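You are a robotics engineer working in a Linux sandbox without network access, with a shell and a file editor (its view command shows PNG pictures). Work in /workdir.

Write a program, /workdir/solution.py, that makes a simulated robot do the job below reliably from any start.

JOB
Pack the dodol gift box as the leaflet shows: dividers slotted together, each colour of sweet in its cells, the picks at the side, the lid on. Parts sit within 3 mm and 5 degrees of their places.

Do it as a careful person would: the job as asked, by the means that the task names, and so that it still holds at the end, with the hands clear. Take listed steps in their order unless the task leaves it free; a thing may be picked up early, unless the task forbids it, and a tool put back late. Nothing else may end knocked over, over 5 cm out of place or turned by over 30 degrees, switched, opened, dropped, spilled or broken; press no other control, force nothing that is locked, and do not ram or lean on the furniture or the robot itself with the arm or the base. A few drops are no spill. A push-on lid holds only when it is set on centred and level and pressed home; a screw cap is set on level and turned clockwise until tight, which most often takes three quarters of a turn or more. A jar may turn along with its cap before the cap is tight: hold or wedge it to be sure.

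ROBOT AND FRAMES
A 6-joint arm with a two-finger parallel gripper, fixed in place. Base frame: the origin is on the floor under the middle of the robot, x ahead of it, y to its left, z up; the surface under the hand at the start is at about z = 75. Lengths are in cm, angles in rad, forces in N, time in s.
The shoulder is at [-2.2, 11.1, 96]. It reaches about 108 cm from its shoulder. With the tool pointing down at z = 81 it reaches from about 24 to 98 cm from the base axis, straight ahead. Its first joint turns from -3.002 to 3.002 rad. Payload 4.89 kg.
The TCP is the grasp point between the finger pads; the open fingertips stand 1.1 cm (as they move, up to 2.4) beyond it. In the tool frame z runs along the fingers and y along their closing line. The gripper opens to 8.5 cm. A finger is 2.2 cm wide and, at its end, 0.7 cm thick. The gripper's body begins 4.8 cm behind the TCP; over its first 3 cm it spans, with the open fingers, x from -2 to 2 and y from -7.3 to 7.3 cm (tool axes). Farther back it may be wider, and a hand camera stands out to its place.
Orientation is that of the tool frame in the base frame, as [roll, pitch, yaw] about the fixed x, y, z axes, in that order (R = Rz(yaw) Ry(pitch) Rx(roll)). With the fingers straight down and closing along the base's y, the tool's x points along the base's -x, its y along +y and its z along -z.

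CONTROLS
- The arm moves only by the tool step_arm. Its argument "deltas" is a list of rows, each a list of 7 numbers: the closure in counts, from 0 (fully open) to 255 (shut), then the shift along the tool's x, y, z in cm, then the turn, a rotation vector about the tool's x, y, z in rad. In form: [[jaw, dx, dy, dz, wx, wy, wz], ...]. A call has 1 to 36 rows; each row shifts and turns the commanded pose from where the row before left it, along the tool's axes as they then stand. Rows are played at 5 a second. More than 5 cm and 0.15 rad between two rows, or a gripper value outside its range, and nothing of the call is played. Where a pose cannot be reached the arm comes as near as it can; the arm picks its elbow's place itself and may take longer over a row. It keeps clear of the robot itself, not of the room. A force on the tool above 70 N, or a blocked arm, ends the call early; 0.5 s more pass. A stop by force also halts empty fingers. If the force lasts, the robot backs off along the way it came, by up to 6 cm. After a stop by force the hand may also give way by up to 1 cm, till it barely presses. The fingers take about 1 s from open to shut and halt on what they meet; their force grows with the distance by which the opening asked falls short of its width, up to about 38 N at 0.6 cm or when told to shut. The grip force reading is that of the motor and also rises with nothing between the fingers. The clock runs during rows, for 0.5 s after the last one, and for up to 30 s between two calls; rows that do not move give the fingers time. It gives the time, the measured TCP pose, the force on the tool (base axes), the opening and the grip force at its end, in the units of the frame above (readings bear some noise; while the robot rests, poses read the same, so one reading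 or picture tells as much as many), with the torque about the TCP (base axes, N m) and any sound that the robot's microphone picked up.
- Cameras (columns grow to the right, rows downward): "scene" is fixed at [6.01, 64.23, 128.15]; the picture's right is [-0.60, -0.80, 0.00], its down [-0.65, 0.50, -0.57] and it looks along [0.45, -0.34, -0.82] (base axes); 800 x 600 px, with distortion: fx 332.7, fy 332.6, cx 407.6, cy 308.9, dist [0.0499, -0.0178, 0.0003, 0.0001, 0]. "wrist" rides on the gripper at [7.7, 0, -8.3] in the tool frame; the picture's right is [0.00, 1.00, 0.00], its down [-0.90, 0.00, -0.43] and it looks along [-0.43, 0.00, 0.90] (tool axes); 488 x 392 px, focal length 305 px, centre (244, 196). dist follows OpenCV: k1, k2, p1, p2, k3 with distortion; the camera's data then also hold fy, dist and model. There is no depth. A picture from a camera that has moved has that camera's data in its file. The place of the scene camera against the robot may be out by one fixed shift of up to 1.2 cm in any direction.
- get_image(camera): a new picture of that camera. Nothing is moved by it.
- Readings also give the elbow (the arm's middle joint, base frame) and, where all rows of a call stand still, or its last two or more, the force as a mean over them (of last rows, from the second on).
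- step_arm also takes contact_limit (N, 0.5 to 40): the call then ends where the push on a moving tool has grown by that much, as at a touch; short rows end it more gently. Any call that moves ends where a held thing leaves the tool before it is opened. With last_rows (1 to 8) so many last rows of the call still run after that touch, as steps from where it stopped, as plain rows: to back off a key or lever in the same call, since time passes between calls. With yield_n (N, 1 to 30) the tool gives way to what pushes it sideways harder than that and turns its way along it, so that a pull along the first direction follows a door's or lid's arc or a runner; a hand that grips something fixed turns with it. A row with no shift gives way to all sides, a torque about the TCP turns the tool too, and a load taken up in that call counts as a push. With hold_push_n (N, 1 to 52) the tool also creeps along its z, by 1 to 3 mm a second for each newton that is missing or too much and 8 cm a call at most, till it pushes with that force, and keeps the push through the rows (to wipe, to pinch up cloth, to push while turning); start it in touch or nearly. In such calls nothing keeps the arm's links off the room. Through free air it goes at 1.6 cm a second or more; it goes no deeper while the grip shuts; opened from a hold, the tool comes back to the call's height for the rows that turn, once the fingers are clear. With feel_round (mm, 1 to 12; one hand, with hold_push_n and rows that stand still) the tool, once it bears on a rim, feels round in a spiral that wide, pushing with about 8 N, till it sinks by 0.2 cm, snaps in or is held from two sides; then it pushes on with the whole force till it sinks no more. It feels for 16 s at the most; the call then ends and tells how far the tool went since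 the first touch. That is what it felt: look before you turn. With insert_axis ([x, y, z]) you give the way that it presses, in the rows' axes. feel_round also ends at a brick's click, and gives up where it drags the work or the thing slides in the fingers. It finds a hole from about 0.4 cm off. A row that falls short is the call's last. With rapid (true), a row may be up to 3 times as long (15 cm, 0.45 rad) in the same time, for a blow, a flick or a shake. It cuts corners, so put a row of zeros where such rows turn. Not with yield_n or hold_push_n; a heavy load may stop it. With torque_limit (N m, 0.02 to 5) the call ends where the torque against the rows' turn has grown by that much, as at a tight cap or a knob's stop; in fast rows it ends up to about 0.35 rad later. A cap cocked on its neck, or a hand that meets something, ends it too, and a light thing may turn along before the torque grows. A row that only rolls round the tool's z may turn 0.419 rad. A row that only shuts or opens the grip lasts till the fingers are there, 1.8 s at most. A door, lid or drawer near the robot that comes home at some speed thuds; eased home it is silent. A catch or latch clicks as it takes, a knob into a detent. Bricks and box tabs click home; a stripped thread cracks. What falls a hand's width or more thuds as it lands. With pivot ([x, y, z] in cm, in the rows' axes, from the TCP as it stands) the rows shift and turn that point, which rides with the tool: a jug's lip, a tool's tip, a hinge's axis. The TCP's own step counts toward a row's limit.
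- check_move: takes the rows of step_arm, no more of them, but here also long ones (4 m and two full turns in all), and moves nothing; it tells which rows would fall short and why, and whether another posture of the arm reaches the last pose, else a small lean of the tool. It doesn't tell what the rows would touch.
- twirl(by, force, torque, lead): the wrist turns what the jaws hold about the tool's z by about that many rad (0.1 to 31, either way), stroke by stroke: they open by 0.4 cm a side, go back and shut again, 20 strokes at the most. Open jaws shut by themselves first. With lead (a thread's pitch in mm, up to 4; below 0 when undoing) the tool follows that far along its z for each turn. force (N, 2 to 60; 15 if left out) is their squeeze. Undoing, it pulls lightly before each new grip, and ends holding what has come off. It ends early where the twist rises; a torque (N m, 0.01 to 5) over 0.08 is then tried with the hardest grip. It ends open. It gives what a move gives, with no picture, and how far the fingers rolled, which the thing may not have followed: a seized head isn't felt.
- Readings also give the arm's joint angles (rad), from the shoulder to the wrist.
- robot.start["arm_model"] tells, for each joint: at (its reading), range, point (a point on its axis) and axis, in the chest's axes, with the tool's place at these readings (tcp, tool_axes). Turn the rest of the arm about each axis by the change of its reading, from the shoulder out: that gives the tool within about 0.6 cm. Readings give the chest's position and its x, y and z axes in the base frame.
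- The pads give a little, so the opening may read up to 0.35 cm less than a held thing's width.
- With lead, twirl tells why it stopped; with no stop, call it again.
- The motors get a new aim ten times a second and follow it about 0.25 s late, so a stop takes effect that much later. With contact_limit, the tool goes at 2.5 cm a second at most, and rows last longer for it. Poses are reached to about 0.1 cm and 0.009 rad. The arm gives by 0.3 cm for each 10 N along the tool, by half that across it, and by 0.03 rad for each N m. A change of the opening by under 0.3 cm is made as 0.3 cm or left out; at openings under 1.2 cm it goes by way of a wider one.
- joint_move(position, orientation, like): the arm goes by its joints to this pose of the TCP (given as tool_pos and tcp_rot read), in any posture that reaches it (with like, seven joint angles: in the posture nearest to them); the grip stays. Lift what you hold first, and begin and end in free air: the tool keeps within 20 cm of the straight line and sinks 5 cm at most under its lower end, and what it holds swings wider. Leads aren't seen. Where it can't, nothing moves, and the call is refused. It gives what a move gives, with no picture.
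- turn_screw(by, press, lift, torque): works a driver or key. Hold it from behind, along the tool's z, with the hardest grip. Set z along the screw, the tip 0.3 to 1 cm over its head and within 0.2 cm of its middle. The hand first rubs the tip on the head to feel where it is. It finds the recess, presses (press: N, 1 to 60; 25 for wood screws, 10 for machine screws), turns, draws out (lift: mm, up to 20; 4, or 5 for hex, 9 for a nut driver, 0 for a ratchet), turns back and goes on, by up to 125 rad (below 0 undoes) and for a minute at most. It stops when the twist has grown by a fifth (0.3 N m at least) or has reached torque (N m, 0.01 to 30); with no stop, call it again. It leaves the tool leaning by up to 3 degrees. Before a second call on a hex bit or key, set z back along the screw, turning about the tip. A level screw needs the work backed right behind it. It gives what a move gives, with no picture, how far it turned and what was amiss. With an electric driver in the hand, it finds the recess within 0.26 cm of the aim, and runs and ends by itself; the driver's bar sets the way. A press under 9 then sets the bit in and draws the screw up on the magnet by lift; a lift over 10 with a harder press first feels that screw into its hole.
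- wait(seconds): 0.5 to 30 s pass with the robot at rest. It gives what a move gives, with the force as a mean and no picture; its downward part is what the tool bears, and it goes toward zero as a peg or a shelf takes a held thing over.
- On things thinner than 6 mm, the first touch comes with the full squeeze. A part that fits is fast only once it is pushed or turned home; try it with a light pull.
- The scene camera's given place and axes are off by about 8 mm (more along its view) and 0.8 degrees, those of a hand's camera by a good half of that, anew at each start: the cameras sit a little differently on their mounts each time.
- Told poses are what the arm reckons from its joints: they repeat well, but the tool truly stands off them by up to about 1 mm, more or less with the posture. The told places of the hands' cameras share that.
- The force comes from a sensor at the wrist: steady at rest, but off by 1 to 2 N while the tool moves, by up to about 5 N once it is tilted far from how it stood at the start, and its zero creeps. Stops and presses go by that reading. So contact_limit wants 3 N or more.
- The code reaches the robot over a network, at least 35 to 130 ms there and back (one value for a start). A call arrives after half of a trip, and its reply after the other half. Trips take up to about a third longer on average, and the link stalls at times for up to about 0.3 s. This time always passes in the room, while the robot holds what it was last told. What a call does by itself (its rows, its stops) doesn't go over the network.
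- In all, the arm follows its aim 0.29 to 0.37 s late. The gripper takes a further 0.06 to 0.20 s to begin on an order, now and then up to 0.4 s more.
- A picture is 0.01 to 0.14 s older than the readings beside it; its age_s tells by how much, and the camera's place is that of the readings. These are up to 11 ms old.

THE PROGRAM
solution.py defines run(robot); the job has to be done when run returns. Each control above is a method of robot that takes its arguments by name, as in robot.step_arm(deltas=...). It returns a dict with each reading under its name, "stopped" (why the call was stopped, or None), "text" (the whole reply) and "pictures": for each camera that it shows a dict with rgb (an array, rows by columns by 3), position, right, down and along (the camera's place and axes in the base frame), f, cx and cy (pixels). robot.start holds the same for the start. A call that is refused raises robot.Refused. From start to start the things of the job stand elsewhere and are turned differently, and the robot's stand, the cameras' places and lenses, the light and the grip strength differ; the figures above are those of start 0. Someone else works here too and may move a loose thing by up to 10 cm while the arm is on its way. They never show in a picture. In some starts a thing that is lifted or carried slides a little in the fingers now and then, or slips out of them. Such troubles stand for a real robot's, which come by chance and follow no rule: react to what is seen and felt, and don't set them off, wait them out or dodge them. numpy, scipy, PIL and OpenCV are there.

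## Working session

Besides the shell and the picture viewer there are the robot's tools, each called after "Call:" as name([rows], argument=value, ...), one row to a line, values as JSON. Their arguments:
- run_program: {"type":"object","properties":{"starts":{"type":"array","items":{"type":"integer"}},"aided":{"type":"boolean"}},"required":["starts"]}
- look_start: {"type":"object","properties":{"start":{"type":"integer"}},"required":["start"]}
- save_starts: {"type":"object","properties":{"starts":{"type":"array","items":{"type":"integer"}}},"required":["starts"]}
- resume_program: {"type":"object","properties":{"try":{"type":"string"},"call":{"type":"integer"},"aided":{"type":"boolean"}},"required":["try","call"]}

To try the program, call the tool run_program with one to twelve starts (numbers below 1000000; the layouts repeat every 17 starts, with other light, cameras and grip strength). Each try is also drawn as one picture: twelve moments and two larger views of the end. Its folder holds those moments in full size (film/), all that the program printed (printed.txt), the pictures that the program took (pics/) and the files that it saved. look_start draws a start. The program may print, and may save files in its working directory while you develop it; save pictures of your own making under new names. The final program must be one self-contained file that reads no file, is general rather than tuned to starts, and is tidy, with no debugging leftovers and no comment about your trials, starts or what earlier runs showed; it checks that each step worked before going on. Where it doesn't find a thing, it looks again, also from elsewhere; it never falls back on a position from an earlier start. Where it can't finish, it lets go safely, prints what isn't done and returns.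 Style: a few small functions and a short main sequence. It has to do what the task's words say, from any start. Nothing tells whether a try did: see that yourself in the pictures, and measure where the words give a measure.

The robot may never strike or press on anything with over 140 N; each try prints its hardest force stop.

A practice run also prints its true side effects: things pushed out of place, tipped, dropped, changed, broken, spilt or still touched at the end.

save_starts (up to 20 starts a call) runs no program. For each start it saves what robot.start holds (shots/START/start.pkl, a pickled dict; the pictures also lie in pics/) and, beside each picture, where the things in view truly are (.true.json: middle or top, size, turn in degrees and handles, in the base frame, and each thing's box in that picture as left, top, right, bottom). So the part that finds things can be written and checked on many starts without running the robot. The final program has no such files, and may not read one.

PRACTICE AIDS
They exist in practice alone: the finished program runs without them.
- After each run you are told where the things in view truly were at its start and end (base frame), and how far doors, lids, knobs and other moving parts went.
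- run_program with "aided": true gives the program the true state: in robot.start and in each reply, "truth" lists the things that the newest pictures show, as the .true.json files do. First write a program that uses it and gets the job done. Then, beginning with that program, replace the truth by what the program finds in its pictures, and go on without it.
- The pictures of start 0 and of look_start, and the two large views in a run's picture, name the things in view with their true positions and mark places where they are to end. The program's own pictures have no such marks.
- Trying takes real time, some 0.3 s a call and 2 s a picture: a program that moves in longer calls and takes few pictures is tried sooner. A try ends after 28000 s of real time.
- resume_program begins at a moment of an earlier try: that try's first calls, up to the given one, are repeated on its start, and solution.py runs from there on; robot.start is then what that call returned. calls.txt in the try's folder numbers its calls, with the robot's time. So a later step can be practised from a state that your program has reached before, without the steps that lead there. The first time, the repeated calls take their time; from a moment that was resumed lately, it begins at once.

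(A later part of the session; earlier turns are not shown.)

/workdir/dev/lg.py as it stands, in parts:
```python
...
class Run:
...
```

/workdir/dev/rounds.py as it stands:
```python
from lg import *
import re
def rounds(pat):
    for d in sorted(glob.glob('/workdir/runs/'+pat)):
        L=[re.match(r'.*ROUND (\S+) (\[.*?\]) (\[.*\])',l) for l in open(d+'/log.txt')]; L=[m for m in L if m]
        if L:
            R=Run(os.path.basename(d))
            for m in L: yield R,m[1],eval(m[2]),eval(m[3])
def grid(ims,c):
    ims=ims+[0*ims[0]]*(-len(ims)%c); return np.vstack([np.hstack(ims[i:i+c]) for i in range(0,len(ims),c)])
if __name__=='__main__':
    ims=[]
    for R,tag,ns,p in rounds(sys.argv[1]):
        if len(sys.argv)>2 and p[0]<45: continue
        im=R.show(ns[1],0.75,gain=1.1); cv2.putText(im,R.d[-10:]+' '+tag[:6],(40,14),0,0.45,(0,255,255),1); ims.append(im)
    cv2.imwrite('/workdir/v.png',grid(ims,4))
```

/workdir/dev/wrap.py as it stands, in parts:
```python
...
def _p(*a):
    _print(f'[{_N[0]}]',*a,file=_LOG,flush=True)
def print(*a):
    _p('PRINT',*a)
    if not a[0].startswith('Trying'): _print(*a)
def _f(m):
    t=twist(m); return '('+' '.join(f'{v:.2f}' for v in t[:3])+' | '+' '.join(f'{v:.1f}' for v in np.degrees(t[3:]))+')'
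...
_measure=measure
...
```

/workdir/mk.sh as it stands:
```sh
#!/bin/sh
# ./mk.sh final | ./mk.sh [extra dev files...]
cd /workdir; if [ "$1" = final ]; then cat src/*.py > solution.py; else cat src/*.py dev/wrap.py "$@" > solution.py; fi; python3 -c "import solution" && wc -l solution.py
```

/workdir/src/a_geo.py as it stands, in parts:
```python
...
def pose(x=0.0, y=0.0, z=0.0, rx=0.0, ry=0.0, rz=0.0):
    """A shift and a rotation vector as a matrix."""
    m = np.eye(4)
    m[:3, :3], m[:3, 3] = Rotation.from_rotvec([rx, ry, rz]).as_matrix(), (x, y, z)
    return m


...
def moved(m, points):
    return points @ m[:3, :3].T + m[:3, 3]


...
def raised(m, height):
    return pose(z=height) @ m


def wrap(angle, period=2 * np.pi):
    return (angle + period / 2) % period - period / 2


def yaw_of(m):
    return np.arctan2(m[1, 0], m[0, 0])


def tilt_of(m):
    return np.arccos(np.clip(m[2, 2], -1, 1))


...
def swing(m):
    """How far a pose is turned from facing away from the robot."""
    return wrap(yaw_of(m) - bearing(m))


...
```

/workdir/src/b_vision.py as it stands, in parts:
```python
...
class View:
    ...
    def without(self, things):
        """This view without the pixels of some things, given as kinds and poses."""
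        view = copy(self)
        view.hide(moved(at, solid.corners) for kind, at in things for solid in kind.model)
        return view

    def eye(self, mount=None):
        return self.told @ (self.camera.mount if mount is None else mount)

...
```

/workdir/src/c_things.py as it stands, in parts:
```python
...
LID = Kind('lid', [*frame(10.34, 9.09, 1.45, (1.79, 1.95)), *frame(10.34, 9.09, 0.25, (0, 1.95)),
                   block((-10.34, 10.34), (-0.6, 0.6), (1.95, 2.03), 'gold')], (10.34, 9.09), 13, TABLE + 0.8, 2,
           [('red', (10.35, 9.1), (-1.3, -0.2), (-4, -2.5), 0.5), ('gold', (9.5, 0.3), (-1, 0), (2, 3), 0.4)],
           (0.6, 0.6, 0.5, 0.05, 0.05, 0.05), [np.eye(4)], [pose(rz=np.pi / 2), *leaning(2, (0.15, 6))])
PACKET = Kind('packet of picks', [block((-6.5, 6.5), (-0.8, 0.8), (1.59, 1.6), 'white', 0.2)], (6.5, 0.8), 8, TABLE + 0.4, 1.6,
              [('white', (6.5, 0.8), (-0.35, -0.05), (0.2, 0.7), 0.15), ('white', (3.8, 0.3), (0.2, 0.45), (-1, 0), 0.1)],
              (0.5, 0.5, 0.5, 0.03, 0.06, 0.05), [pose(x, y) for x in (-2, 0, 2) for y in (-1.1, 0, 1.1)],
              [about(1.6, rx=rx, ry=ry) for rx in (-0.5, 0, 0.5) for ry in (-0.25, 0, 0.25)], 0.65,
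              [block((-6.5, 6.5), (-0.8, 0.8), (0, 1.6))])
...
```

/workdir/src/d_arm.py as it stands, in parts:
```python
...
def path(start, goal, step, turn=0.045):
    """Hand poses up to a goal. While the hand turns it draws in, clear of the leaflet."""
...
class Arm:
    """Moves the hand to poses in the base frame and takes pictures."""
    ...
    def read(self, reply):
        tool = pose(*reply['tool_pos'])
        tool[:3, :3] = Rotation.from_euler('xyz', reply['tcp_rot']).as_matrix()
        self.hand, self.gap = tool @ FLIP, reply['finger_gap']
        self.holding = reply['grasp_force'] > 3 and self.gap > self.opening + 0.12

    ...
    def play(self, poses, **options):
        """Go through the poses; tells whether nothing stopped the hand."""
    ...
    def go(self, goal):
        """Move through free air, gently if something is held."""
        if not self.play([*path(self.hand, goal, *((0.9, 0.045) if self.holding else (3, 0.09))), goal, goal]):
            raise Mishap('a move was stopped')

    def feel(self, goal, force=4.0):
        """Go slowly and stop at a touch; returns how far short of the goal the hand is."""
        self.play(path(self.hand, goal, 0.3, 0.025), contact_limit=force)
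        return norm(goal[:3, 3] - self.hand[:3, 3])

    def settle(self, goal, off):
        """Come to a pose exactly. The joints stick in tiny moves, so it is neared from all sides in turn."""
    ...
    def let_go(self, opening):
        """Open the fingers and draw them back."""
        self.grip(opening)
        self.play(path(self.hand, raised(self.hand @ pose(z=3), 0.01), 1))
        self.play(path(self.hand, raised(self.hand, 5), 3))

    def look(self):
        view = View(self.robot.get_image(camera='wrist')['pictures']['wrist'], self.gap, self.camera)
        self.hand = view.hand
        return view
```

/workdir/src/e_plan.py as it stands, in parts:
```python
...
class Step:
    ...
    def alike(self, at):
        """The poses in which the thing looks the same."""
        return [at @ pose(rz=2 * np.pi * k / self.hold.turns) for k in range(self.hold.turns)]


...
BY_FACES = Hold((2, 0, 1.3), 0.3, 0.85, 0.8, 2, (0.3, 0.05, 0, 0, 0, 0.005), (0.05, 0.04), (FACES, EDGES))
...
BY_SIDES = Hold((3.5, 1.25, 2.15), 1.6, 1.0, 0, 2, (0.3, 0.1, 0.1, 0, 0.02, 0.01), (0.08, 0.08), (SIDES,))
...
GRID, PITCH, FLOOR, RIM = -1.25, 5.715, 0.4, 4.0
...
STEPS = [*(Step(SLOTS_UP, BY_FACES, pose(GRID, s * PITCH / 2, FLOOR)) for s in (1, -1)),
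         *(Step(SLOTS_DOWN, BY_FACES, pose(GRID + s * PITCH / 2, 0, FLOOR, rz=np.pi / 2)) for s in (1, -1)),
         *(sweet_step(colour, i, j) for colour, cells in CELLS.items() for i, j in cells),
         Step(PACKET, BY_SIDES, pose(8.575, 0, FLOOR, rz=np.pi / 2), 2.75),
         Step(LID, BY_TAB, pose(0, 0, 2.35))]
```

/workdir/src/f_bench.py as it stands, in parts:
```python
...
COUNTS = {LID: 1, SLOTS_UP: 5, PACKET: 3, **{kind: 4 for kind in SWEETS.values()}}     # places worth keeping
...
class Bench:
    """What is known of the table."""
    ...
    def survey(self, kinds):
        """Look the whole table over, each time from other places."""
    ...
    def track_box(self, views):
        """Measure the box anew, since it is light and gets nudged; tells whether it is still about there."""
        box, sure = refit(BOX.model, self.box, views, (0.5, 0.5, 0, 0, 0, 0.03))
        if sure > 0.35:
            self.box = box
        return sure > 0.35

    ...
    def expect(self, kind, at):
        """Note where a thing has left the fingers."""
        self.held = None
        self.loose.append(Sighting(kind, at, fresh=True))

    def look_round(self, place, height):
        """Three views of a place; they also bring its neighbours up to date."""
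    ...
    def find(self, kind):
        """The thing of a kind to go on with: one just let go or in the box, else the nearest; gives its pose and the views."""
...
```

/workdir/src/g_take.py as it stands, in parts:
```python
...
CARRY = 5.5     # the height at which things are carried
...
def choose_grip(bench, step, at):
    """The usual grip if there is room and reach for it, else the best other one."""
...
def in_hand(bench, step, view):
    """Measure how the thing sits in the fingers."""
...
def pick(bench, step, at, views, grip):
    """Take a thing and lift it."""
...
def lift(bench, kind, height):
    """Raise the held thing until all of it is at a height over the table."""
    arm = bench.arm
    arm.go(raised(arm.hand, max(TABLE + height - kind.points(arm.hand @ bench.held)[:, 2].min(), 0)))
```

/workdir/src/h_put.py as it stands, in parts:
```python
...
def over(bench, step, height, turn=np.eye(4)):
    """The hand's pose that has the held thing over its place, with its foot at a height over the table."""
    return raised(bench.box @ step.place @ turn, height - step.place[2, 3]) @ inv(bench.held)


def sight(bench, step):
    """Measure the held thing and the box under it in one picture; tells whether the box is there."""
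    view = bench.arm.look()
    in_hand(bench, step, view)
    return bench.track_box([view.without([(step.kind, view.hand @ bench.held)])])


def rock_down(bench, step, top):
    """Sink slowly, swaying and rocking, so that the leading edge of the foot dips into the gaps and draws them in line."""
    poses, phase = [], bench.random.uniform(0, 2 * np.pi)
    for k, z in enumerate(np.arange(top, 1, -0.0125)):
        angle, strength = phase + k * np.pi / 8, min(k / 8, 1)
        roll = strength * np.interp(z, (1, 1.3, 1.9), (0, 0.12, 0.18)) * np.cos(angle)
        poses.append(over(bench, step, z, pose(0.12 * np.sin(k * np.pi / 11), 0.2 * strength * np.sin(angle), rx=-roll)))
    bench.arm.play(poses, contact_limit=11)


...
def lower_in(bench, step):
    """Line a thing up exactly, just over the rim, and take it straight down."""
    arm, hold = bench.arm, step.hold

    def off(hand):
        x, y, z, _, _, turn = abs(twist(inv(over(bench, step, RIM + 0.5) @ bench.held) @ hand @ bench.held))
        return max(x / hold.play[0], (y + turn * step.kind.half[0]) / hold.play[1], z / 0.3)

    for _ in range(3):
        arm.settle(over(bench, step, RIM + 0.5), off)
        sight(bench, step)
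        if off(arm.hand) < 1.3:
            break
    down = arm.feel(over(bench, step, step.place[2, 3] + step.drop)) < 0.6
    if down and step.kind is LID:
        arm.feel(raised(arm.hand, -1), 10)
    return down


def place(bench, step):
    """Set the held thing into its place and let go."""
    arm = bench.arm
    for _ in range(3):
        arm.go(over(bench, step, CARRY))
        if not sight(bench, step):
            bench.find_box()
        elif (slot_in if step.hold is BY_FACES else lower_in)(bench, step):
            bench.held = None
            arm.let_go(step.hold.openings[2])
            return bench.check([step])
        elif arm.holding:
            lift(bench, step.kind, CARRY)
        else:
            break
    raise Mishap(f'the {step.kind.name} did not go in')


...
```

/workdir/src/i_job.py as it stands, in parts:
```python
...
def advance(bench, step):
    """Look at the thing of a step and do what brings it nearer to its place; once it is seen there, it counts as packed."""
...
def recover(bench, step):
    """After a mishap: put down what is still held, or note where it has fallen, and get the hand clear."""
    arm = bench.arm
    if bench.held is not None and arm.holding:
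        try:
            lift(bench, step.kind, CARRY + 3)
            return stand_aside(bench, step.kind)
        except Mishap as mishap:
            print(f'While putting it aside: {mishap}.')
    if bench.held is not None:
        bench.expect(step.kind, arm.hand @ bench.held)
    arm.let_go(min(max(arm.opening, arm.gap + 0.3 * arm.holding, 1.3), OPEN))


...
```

Call:
run_program(starts=[10])

```text
start 10: the program ran to its end; ended at 486 s after 290 calls; force stops 0; side effects: none; picture: runs/020_start10/film.png
truly, at the start (base frame, cm): red gift box middle [66.9, 11.8, 77.0], turned 13.0 degrees; slotted card divider middle [51.1, 38.1, 76.8], turned -87.0 degrees; slotted card divider middle [55.1, 38.3, 76.8], turned -87.0 degrees; slotted card divider middle [59.1, 38.4, 76.8], turned -87.0 degrees; slotted card divider middle [63.1, 38.6, 76.8], turned -87.0 degrees; brown soursop sweet middle [76.7, 49.1, 77.3], turned 105.0 degrees; brown soursop sweet middle [67.1, 46.8, 77.3], turned -1.0 degrees; brown soursop sweet middle [57.4, -13.4, 77.3], turned -170.0 degrees; green pandan sweet middle [78.3, 41.3, 77.3], turned -82.0 degrees; green pandan sweet middle [69.0, 37.6, 77.3], turned -157.0 degrees; green pandan sweet middle [41.3, -13.1, 76.5], turned -60.0 degrees; purple yam sweet middle [77.2, 26.9, 77.3], turned 60.0 degrees; purple yam sweet middle [69.0, 30.4, 77.3], turned 148.0 degrees; purple yam sweet middle [43.7, -25.0, 76.5], turned -50.0 degrees; bamboo pick packet middle [56.3, -32.5, 76.6], turned -79.0 degrees; window lid middle [71.0, -22.4, 77.9], turned -92.0 degrees
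truly, at the end (base frame, cm): red gift box middle [66.9, 11.8, 77.0], turned 13.0 degrees; slotted card divider middle [51.1, 38.1, 76.8], turned -87.0 degrees; slotted card divider middle [55.1, 38.3, 76.8], turned -87.0 degrees; slotted card divider middle [59.1, 38.4, 76.8], turned -87.0 degrees; slotted card divider middle [63.1, 38.6, 76.8], turned -87.0 degrees; brown soursop sweet middle [76.7, 49.1, 77.3], turned 105.0 degrees; brown soursop sweet middle [67.1, 46.8, 77.3], turned -1.0 degrees; brown soursop sweet middle [67.4, 11.8, 76.9], turned 132.0 degrees; green pandan sweet middle [78.3, 41.3, 77.3], turned -82.0 degrees; green pandan sweet middle [69.0, 37.6, 77.3], turned -157.0 degrees; green pandan sweet middle [41.3, -13.1, 76.5], turned -60.0 degrees; purple yam sweet middle [77.2, 26.9, 77.3], turned 60.0 degrees; purple yam sweet middle [69.0, 30.4, 77.3], turned 148.0 degrees; purple yam sweet middle [43.7, -25.0, 76.5], turned -50.0 degrees; bamboo pick packet middle [56.3, -32.5, 76.6], turned -79.0 degrees; window lid middle [71.0, -22.4, 77.9], turned -92.0 degrees
```

```bash
cd /workdir && grep -E "TRIAL|Error|MISHAP|STOP" runs/020_start10/log.txt | cut -c1-150
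```

```text
[50]   STOP stopped in row 14: the force on the tool changed by as much  t 112.5 [65.69, 11.3, 78.67] F [-0.4, -1.1, -0.3] T [0.15, -0.04, 0.02] gap 3
[76] TRIAL cup 1.40 3.35 1.0 [-1.8, -1.1, 5.0]
[88] TRIAL cup 1.49 3.35 0.7 [-1.0, -1.4, 3.1]
[95] TRIAL cup 1.57 3.35 0.5 [-0.2, -1.1, 1.5]
[114] TRIAL cup 1.76 3.31 0.0 [-0.4, -0.5, 0.1]
[133]   STOP stopped in row 1: the held thing left the tool; the commande t 234.8 [65.86, 11.29, 79.74] F [-0.4, -0.9, 1.6] T [0.08, -0.02, -0.01] gap
[147] TRIAL pyr 1.78 0 [(1.91, 0.1, 0.6), (1.64, 2.5, 1.6), (1.36, 6.6, 5.3)] (0.01 0.01 0.00 | 0.0 0.0 0.2)
[166] TRIAL pyr 1.77 30 [(1.91, 0.1, 0.8), (1.56, 0.6, 2.5), (1.4, 7.4, 3.4)] (-0.00 -0.01 0.00 | 0.0 0.0 -0.3)
[188] TRIAL pyr 2.17 0 [(1.91, 0.1, 0.3), (1.52, 0.1, 0.6), (1.29, 1.1, 1.2)] (0.07 -0.01 0.00 | 0.0 0.0 0.1)
[207] TRIAL pyr 2.08 30 [(1.95, 0.1, 0.7), (1.56, 0.1, 0.6), (1.21, 0.9, 1.9)] (-0.04 -0.06 0.00 | 0.0 0.0 -0.3)
[223] TRIAL stroke 1.8 2.1 10 0.55 1 (0.30 0.02 0.00 | 0.0 0.0 -10.9)
[240] TRIAL stroke 1.8 2.1 -10 0.55 3 (0.40 -0.01 0.00 | 0.0 0.0 12.7)
[256] TRIAL stroke 2.1 1.7 10 0.5 1 (0.26 -0.01 0.00 | 0.0 0.0 -10.7)
[273] TRIAL stroke 2.1 1.7 -10 0.5 3 (0.34 0.04 0.00 | 0.0 0.0 14.0)
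[290] TRIAL stroke 2.1 1.7 20 0.5 3 (0.27 -0.10 0.00 | 0.0 0.0 -27.0)
```

```bash
cd /workdir && export OMP_NUM_THREADS=1
cat > dev/t24.py <<'E'
from rounds import *
for d in sorted(glob.glob('/workdir/runs/'+sys.argv[1])):
    R=Run(os.path.basename(d)); k=0
    for a,b in zip(R.ev,R.ev[1:]):
        if a['by']=='in_hand' and a['name']=='lid' and b['by']=='track_box' and a['n']==b['n'] and a['at'][2,3]<79.8:
            T=R.V[a['n']]['truth']; L=[q for q in T if 'lid' in q['name']][0]; B=[q for q in T if 'gift' in q['name']]
            if not B: continue
            B=B[0]; rel=inv(b['at'])@a['at']; k+=1
            tl=moved(inv(pose(*B['centre'][:2],75,rz=np.radians(B['yaw']))),np.array(L['centre']))
            if k<4 or k%9==0: print(d[-2:],a['n'],f"sure {a['sure']:.2f} {b['sure']:.2f} meas",rel[:2,3].round(2),f'{np.degrees(wrap(yaw_of(rel),np.pi)):.1f} tilt {np.degrees(tilt_of(rel)):.1f} true',tl[:2].round(2),(L['yaw']-B['yaw']+90)%180-90,L['tilt'],'box err',(b['at'][:2,3]-B['centre'][:2]).round(2))
E
python3 dev/t24.py '019_*'; grep -h "error packet" runs/019_*/log.txt | cut -c1-120 | awk 'NR%2==1'
```

```text
10 996 sure 0.80 0.34 meas [-0.44  0.06] -0.0 tilt 0.2 true [ 0.1  -0.02] 0.0 0 box err [ 0.62 -0.1 ]
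11 823 sure 0.92 0.41 meas [-0.16 -0.06] -0.1 tilt 0.2 true [-0.2  -0.04] 0.0 0 box err [-0.02 -0.16]
11 827 sure 0.92 0.45 meas [-0.06 -0.04] -0.0 tilt 0.2 true [-0.2  -0.04] 0.0 0 box err [-0.04 -0.18]
t4 1006 sure 0.78 0.34 meas [0.04 0.07] 0.2 tilt 0.2 true [0.13 0.04] 1.0 0 box err [-0.03  0.08]
t7 959 sure 0.71 0.49 meas [-0.13 -0.03] -0.0 tilt 0.3 true [-0.4  -0.08] 0.0 0 box err [-0.07  0.28]
t7 962 sure 0.71 0.50 meas [-0.08  0.04] 0.2 tilt 0.2 true [-0.3   0.02] 1.0 0 box err [-0.07  0.29]
t7 969 sure 0.70 0.51 meas [-0.07  0.03] -0.3 tilt 0.3 true [-0.3   0.02] 0.0 0 box err [-0.07  0.28]
t7 1029 sure 0.65 0.51 meas [-0.14  0.04] -0.2 tilt 0.3 true [-0.4   0.02] 0.0 0 box err [-0.09  0.3 ]
t7 1117 sure 0.66 0.49 meas [-0.1  0.1] -0.1 tilt 0.4 true [-0.39  0.12] 0.0 0 box err [-0.07  0.29]
t7 1193 sure 0.67 0.51 meas [-0.1   0.06] -0.0 tilt 0.4 true [-0.4   0.02] 0.0 0 box err [-0.07  0.35]
t7 1279 sure 0.69 0.50 meas [-0.13  0.01] 0.1 tilt 0.3 true [-0.4   0.02] 1.0 0 box err [-0.02  0.34]
t7 1400 sure 0.65 0.51 meas [-0.1   0.03] 0.2 tilt 0.2 true [-0.3   0.02] 0.0 0 box err [-0.05  0.27]
t7 1480 sure 0.70 0.52 meas [-0.13  0.04] -0.1 tilt 0.2 true [-0.4   0.02] 0.0 0 box err [-0.04  0.27]
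[962] error packet #13 0.45 sure 0.95 (-0.12 0.10 0.08 | 2.3 -0.2 0.1)<true -0.14 -0.01 z76.2 turn 0 t0>
[789] error packet #13 0.29 sure 0.97 (-0.03 0.09 0.07 | 0.2 -0.1 0.1)<true -0.06 0.18 z76.2 turn 0 t0>
[943] error packet #13 0.81 sure 0.93 (0.00 0.32 0.01 | 2.9 0.2 0.1)<true 0.03 0.26 z76.2 turn 1 t0>
[972] error packet #13 0.67 sure 0.97 (-0.03 -0.13 0.04 | 2.8 0.3 0.1)<true 0.02 -0.19 z76.2 turn 1 t0>
[927] error packet #13 0.18 sure 0.97 (0.02 0.07 0.02 | 0.6 0.0 -0.7)<true 0.05 0.06 z76.2 turn 0 t0>
```

```bash
cd /workdir
cat > dev/ed.py <<'E'
def sub(p,a,b):
    p='/workdir/'+p; s=open(p).read(); assert a in s,(p,a); open(p,'w').write(s.replace(a,b))
def between(p,a,b,new):
    p='/workdir/'+p; s=open(p).read(); i=s.index(a); j=s.index(b,i) if b else len(s); open(p,'w').write(s[:i]+new+s[j:])
E
PYTHONPATH=dev python3 - <<'E'
from ed import *
between('src/h_put.py','def sight(','def rock_down','''def sight(bench, step):
    """Measure the held thing and the box under it in one picture; tells whether the box is there. The lid hides it."""
    view = bench.arm.look()
    in_hand(bench, step, view)
    return step.kind is LID or bench.track_box([view.without([(step.kind, view.hand @ bench.held)])])


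''')
between('src/h_put.py','    down = arm.feel(over','def place','''    return arm.feel(over(bench, step, step.place[2, 3] + step.drop)) < 0.6


def hook_on(bench, step):
    """Hook a corner of the lid over the box, draw the box into that corner, level the lid and press it home."""
    arm, aslant = bench.arm, pose(rx=-0.06, ry=0.06)
    arm.go(over(bench, step, CARRY + 0.5, pose(0.5, 0.5) @ aslant))
    for shift in (0.5, -0.45, -0.3):
        if arm.feel(over(bench, step, RIM + 0.45, pose(shift, shift) @ aslant), 6) > 0.3:
            return False
    bench.box = bench.box @ pose(-0.3, -0.3)
    return arm.feel(over(bench, step, RIM - 0.7), 6) < 0.4 and arm.feel(over(bench, step, step.place[2, 3] - 1), 10) < 1.4


''')
sub('src/h_put.py',"(slot_in if step.hold is BY_FACES else lower_in)(bench, step)","(hook_on if step.kind is LID else slot_in if step.hold is BY_FACES else lower_in)(bench, step)")
sub('src/i_job.py',"            lift(bench, step.kind, CARRY + 3)\n","            bench.audited = None\n            lift(bench, step.kind, CARRY + 3)\n")
E
cat > dev/x13.py <<'E'
def _run(robot):
    arm=Arm(robot); b=Bench(arm); b.survey(COUNTS); s=STEPS[5]; s.drop=0.1; s.place=pose(-5,5,FLOOR)
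    while not _EV or _EV[-1]['by']!='shows': advance(b,s)
    def meas(s,prev):
        V=b.look_round(prev,s.kind.distant); b.track_box(V); at,_=_measure(s.kind,prev,V,8); meas.V=V
        return min(s.alike(at),key=lambda m:abs(wrap(yaw_of(m)-yaw_of(prev))))
    def level(m): return pose(*m[:2,3],75.4,rz=yaw_of(m))
    def handy(m): return min((m,m@pose(rz=np.pi)),key=lambda h:abs(swing(h)))
    def down(h,op):
        arm.opening=op; arm.go(h@pose(z=5)); n=h@pose(z=1.5); arm.settle(n,lambda m:norm((inv(n)@m)[:2,3])/.05); return arm.feel(h)
    s.place=pose(-4,4,FLOOR); at=level(meas(s,b.box@pose(-5,5,FLOOR)))
    for k,(sl,n) in enumerate(((.5,1),(-.5,2),(1,1),(-1,1),(1,2),(-1,4),(.5,4),(0,2),(1,6))):
        c=handy(pose(*at[:3,3],rz=yaw_of(b.box)+k*np.pi/2)); g=pose(z=2.2+2.42); down(c@g,1.65); P=[]; cur=arm.hand
        for y in [.5*(-1)**j for j in range(n)]+[.24*(-1)**n,0]:
            nx=c@pose(sl*y,y)@g; P+=[*path(cur,nx,.3),nx]; cur=nx
        arm.play(P,contact_limit=5); arm.let_go(1.65); new=level(meas(s,at@pose(rz=.05*sl*n))); _p('TRIAL stroke',sl,n,(inv(c)@new)[:2,3].round(2),f'{np.degrees(wrap(yaw_of(new)-yaw_of(at))):.1f}'); at=new
    p=STEPS[13]; p.place=pose(2.5,-.5,FLOOR,rz=np.pi/2); at,V=b.find(PACKET)
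    for k in range(12):
        BY_SIDES.back=0 if k%3==0 else 3.5
        try:
            pick(b,p,at,V,choose_grip(b,p,at)); e=np.sign(b.held[0,3]*b.held[0,0])
            turn=np.eye(4) if k%3==0 else pose(6.5*e)@pose(ry=.27*e)@pose(-6.5*e)
            arm.go(over(b,p,CARRY+1)); sight(b,p); n=over(b,p,FLOOR+(2.75 if k%3==0 else 0)+.7,turn); arm.settle(n,lambda m:norm((inv(n)@m)[:2,3])/.05)
            arm.feel(over(b,p,FLOOR+(2.75 if k%3==0 else -.05),turn)); before=inv(b.box@p.place)@arm.hand@b.held@inv(turn); b.held=None; arm.let_go(2.15)
            at=meas(p,b.box@p.place); V=meas.V; _p('TRIAL drop','level' if k%3==0 else f'tilt{e:+.0f}',before[:3,3].round(2),_f(inv(b.box@p.place)@at))
        except Mishap as m: recover(b,p); at,V=b.find(PACKET)
    for F,dy in ((2,.3),(3,-.3),(3,.3),(5,-.3)):
        at=level(at); h=handy(at@pose(z=1.6+2.42)); down(raised(h,.15),0); c=arm.hand; end=at@pose(0,dy)@inv(at)@c; bx=b.box
        arm.play([*[c]*8,*path(c,end,.1),end,end],hold_push_n=F); f=robot.arm['force']; arm.let_go(0); new=meas(p,at); _p('TRIAL drag',F,dy,f,_f(inv(at)@new),'box',(inv(at)@b.box)[:2,3].round(2)-(inv(at)@bx)[:2,3].round(2)); at=new
    l=STEPS[14]; true=b.box
    for dx,dy in ((0,0),(.35,-.35),(-.35,-.35),(.4,.4)):
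        at,V=b.find(LID); pick(b,l,at,V,choose_grip(b,l,at)); b.box=true@pose(dx,dy); arm.go(over(b,l,CARRY)); sight(b,l); ok=hook_on(b,l); b.held=None; arm.let_go(2.8)
        at=meas(l,b.box@l.place); _p('TRIAL lid',dx,dy,ok,_f(inv(true@l.place)@at)); true=at@inv(l.place); true=pose(*true[:2,3],75,rz=yaw_of(true)); b.box=true; b.expect(LID,at)
E
./mk.sh dev/x13.py
```

```text
1333 solution.py
```

Call:
run_program(starts=[10,7], aided=true)

```text
start 10: the program ran to its end; ended at 1238 s after 800 calls; force stops 0; side effects: none; picture: runs/021_start10/film.png
truly, at the start (base frame, cm): red gift box middle [66.9, 11.8, 77.0], turned 13.0 degrees; slotted card divider middle [51.1, 38.1, 76.8], turned -87.0 degrees; slotted card divider middle [55.1, 38.3, 76.8], turned -87.0 degrees; slotted card divider middle [59.1, 38.4, 76.8], turned -87.0 degrees; slotted card divider middle [63.1, 38.6, 76.8], turned -87.0 degrees; brown soursop sweet middle [76.7, 49.1, 77.3], turned 105.0 degrees; brown soursop sweet middle [67.1, 46.8, 77.3], turned -1.0 degrees; brown soursop sweet middle [57.4, -13.4, 77.3], turned -170.0 degrees; green pandan sweet middle [78.3, 41.3, 77.3], turned -82.0 degrees; green pandan sweet middle [69.0, 37.6, 77.3], turned -157.0 degrees; green pandan sweet middle [41.3, -13.1, 76.5], turned -60.0 degrees; purple yam sweet middle [77.2, 26.9, 77.3], turned 60.0 degrees; purple yam sweet middle [69.0, 30.4, 77.3], turned 148.0 degrees; purple yam sweet middle [43.7, -25.0, 76.5], turned -50.0 degrees; bamboo pick packet middle [56.3, -32.5, 76.6], turned -79.0 degrees; window lid middle [71.0, -22.4, 77.9], turned -92.0 degrees
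truly, at the end (base frame, cm): red gift box middle [66.7, 10.3, 77.0], turned 12.0 degrees; slotted card divider middle [51.1, 38.1, 76.8], turned -87.0 degrees; slotted card divider middle [55.1, 38.3, 76.8], turned -87.0 degrees; slotted card divider middle [59.1, 38.4, 76.8], turned -87.0 degrees; slotted card divider middle [63.1, 38.6, 76.8], turned -87.0 degrees; brown soursop sweet middle [76.7, 49.1, 77.3], turned 105.0 degrees; brown soursop sweet middle [67.1, 46.8, 77.3], turned -1.0 degrees; brown soursop sweet middle [61.2, 13.1, 76.9], turned 133.0 degrees; green pandan sweet middle [78.3, 41.3, 77.3], turned -82.0 degrees; green pandan sweet middle [69.0, 37.6, 77.3], turned -157.0 degrees; green pandan sweet middle [41.3, -13.1, 76.5], turned -60.0 degrees; purple yam sweet middle [77.2, 26.9, 77.3], turned 60.0 degrees; purple yam sweet middle [69.0, 30.4, 77.3], turned 148.0 degrees; purple yam sweet middle [43.7, -25.0, 76.5], turned -50.0 degrees; bamboo pick packet middle [69.0, 10.3, 76.2], turned -77.0 degrees; window lid middle [66.8, 10.4, 79.5], turned 12.0 degrees

start 7: the program ran to its end; ended at 1104 s after 787 calls; force stops 0; side effects: none; picture: runs/021_start7/film.png
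truly, at the start (base frame, cm): red gift box middle [70.4, 28.9, 77.0], turned -85.0 degrees; slotted card divider middle [56.5, 58.7, 76.8], turned -90.0 degrees; slotted card divider middle [60.5, 58.7, 76.8], turned -90.0 degrees; slotted card divider middle [64.5, 58.7, 76.8], turned -90.0 degrees; slotted card divider middle [68.5, 58.7, 76.8], turned -90.0 degrees; brown soursop sweet middle [83.2, 65.7, 77.3], turned 60.0 degrees; brown soursop sweet middle [76.2, 69.5, 77.3], turned 166.0 degrees; brown soursop sweet middle [59.5, 11.4, 77.3], turned 145.0 degrees; green pandan sweet middle [84.3, 57.7, 77.3], turned -168.0 degrees; green pandan sweet middle [74.0, 58.7, 77.3], turned 98.0 degrees; green pandan sweet middle [59.1, -6.9, 77.3], turned -17.0 degrees; purple yam sweet middle [78.7, 47.2, 77.3], turned -145.0 degrees; purple yam sweet middle [72.4, 44.0, 77.0], turned -74.0 degrees; purple yam sweet middle [61.0, -14.3, 77.3], turned -21.0 degrees; bamboo pick packet middle [47.5, 4.8, 75.8], turned -126.0 degrees; window lid middle [76.3, 0.9, 77.9], turned -94.0 degrees
truly, at the end (base frame, cm): red gift box middle [69.1, 30.0, 77.0], turned -86.0 degrees; slotted card divider middle [56.5, 58.7, 76.8], turned -90.0 degrees; slotted card divider middle [60.5, 58.7, 76.8], turned -90.0 degrees; slotted card divider middle [64.5, 58.7, 76.8], turned -90.0 degrees; slotted card divider middle [68.5, 58.7, 76.8], turned -90.0 degrees; brown soursop sweet middle [83.2, 65.7, 77.3], turned 60.0 degrees; brown soursop sweet middle [76.2, 69.5, 77.3], turned 166.0 degrees; brown soursop sweet middle [73.8, 35.8, 76.9], turned 154.0 degrees; green pandan sweet middle [84.3, 57.7, 77.3], turned -168.0 degrees; green pandan sweet middle [74.0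, 58.7, 77.3], turned 98.0 degrees; green pandan sweet middle [59.1, -6.9, 77.3], turned -17.0 degrees; purple yam sweet middle [78.7, 47.2, 77.3], turned -145.0 degrees; purple yam sweet middle [72.4, 44.0, 77.0], turned -74.0 degrees; purple yam sweet middle [61.0, -14.3, 77.3], turned -21.0 degrees; bamboo pick packet middle [68.8, 27.5, 76.2], turned -175.0 degrees; window lid middle [69.2, 30.0, 79.5], turned -86.0 degrees
```

```bash
cd /workdir; for s in 10 7; do grep -E "TRIAL|Error|MISHAP" runs/021_start$s/log.txt | sed 's/TRIAL //; s/  */ /g' | cut -c1-130; done
```

```text
[93] stroke 0.5 1 [ 0. -0.13] -1.0
[109] stroke -0.5 2 [-0.02 -0.01] -0.7
[125] stroke 1 1 [-0.04 -0.12] 0.2
[144] stroke -1 1 [ 0.04 -0.03] -0.5
[160] stroke 1 2 [-0.01 -0.19] 0.6
[176] stroke -1 4 [-0.05 -0.04] -2.0
[192] stroke 0.5 4 [ 0.06 -0.25] 1.5
[208] stroke 0 2 [ 0.01 -0.12] 0.7
[227] stroke 1 6 [ 0. -0.26] -0.5
[264] drop level [ 0.01 -0.01 2.77] (-0.01 -0.17 -0.06 | 2.9 -0.2 0.1)
[291] drop tilt-1 [ 0.05 -0.01 -0.09] (-0.05 -0.08 0.05 | 3.4 -0.1 0.6)
[318] drop tilt-1 [ 0.02 0.04 -0.09] (-0.11 -0.04 0.03 | 3.7 0.0 1.3)
[351] drop level [0.01 0.05 2.77] (0.03 0.08 0.05 | 3.6 0.2 -0.2)
[378] drop tilt-1 [ 0.02 -0. 0.02] (-0.04 -0.06 0.01 | 3.6 0.1 0.3)
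[405] drop tilt-1 [-0. 0.01 -0.02] (-0.09 -0.09 0.02 | 3.2 0.0 0.8)
[432] drop level [-0.01 -0.01 2.73] (0.00 0.01 0.05 | 3.5 -0.0 0.1)
[459] drop tilt-1 [-0.04 0.08 -0.08] (-0.16 -0.09 -0.02 | 3.0 0.1 0.9)
[488] drop tilt-1 [ 0.01 -0.03 -0.05] (-0.10 -0.13 -0.06 | 2.9 0.0 0.9)
[517] drop level [ 0.02 -0.02 2.76] (0.02 -0.09 0.03 | 3.2 0.1 -0.6)
[545] drop tilt-1 [ 0.02 -0.04 -0.07] (-0.16 -0.13 -0.01 | 3.1 0.0 0.6)
[578] drop tilt-1 [ 0.04 0.05 -0.1 ] (-0.07 -0.03 0.04 | 3.5 -0.1 0.4)
[595] drag 2 0.3 [1.2, -2.1, 1.7] (0.04 0.28 -0.03 | 2.8 0.1 -0.1) box [0.01 0.01]
[611] drag 3 -0.3 [-1.5, -2.7, 2.6] (0.02 -0.23 0.02 | 3.4 0.1 -0.0) box [ 0.01 -0.19]
[627] drag 3 0.3 [1.6, -1.5, 1.7] (0.00 0.25 -0.00 | 3.2 0.1 0.0) box [0.04 0.08]
[643] drag 5 -0.3 [-2.3, -2.5, 5.3] (0.01 -0.24 -0.03 | 3.1 -0.2 0.1) box [-0.01 -0.23]
[683] lid 0 0 True (-0.31 -0.27 0.06 | -0.1 -0.0 -0.2)
[722] lid 0.35 -0.35 True (0.12 -0.56 0.07 | -0.1 -0.0 -0.3)
[761] lid -0.35 -0.35 True (-0.66 -0.62 0.05 | -0.1 -0.1 0.1)
[800] lid 0.4 0.4 True (0.04 0.06 0.06 | -0.1 0.0 0.0)
[81] stroke 0.5 1 [0.03 0.02] 1.6
[97] stroke -0.5 2 [-0.05 0.13] -1.0
[113] stroke 1 1 [0.05 0.04] 2.0
[129] stroke -1 1 [0.06 0.06] -1.0
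[145] stroke 1 2 [0.05 0.11] 1.8
[161] stroke -1 4 [0.09 0.14] -2.0
[184] stroke 0.5 4 [-0.03 -0.1 ] 0.9
[200] stroke 0 2 [0.08 0.05] -0.1
[221] stroke 1 6 [-0.03 -0.02] 0.8
[257] drop level [0.01 0.02 2.68] (-0.07 -0.07 -0.03 | -1.7 -0.1 0.6)
[283] drop tilt+1 [ 0.04 -0.03 -0.05] (0.08 -0.07 -0.04 | -1.3 -0.1 0.6)
[309] drop tilt+1 [ 0.07 -0.13 -0.03] (0.07 -0.19 -0.04 | -1.5 -0.1 0.3)
[339] drop level [0.03 0. 2.8 ] (-0.16 -0.10 -0.05 | -1.2 -0.1 0.2)
[365] drop tilt+1 [-0.01 -0.02 -0.07] (-0.02 -0.11 -0.05 | -1.1 -0.1 0.6)
[392] drop tilt+1 [-0.04 -0.03 -0.03] (-0.02 -0.07 -0.04 | -1.4 -0.1 -0.1)
[423] drop level [-0.04 -0.02 2.72] (-0.13 -0.11 -0.05 | -1.3 -0.1 0.4)
[449] drop tilt+1 [-0.01 -0.07 -0.1 ] (-0.01 -0.12 -0.03 | -1.2 -0.1 -0.1)
[480] drop tilt+1 [ 0.06 0.05 -0.09] (0.05 -0.06 0.01 | -1.5 -0.0 0.2)
[506] drop level [-0.02 -0.02 2.73] (-0.01 -0.25 -0.05 | -1.2 0.0 0.0)
[532] drop tilt+1 [ 0. -0.09 -0.07] (0.03 -0.14 -0.01 | -1.3 0.0 0.0)
[558] drop tilt+1 [ 0.04 -0.01 -0.05] (0.10 -0.08 -0.04 | -1.0 -0.1 0.4)
[574] drag 2 0.3 [0.2, -0.5, 3.3] (-0.07 0.13 -0.02 | -1.2 0.1 0.0) box [ 0. -0.01]
[590] drag 3 -0.3 [-0.3, 1.7, 2.9] (-0.03 -0.22 -0.02 | -0.9 0.1 0.0) box [ 0. -0.02]
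[613] drag 3 0.3 [0.4, -1.4, 2.9] (0.01 0.23 -0.07 | -1.5 -0.0 -0.0) box [0.01 0.02]
[631] drag 5 -0.3 [0.9, 1.8, 3.9] (0.03 -0.26 0.00 | -1.4 0.0 0.0) box [ 0.06 -0.16]
[670] lid 0 0 True (-0.47 -0.26 0.05 | -0.1 0.0 -0.2)
[709] lid 0.35 -0.35 True (-0.04 -0.62 0.03 | -0.0 0.1 -0.2)
[748] lid -0.35 -0.35 True (-0.81 -0.61 0.05 | -0.0 0.0 -0.1)
[787] lid 0.4 0.4 True (-0.09 0.19 0.05 | 0.0 -0.0 0.0)
```

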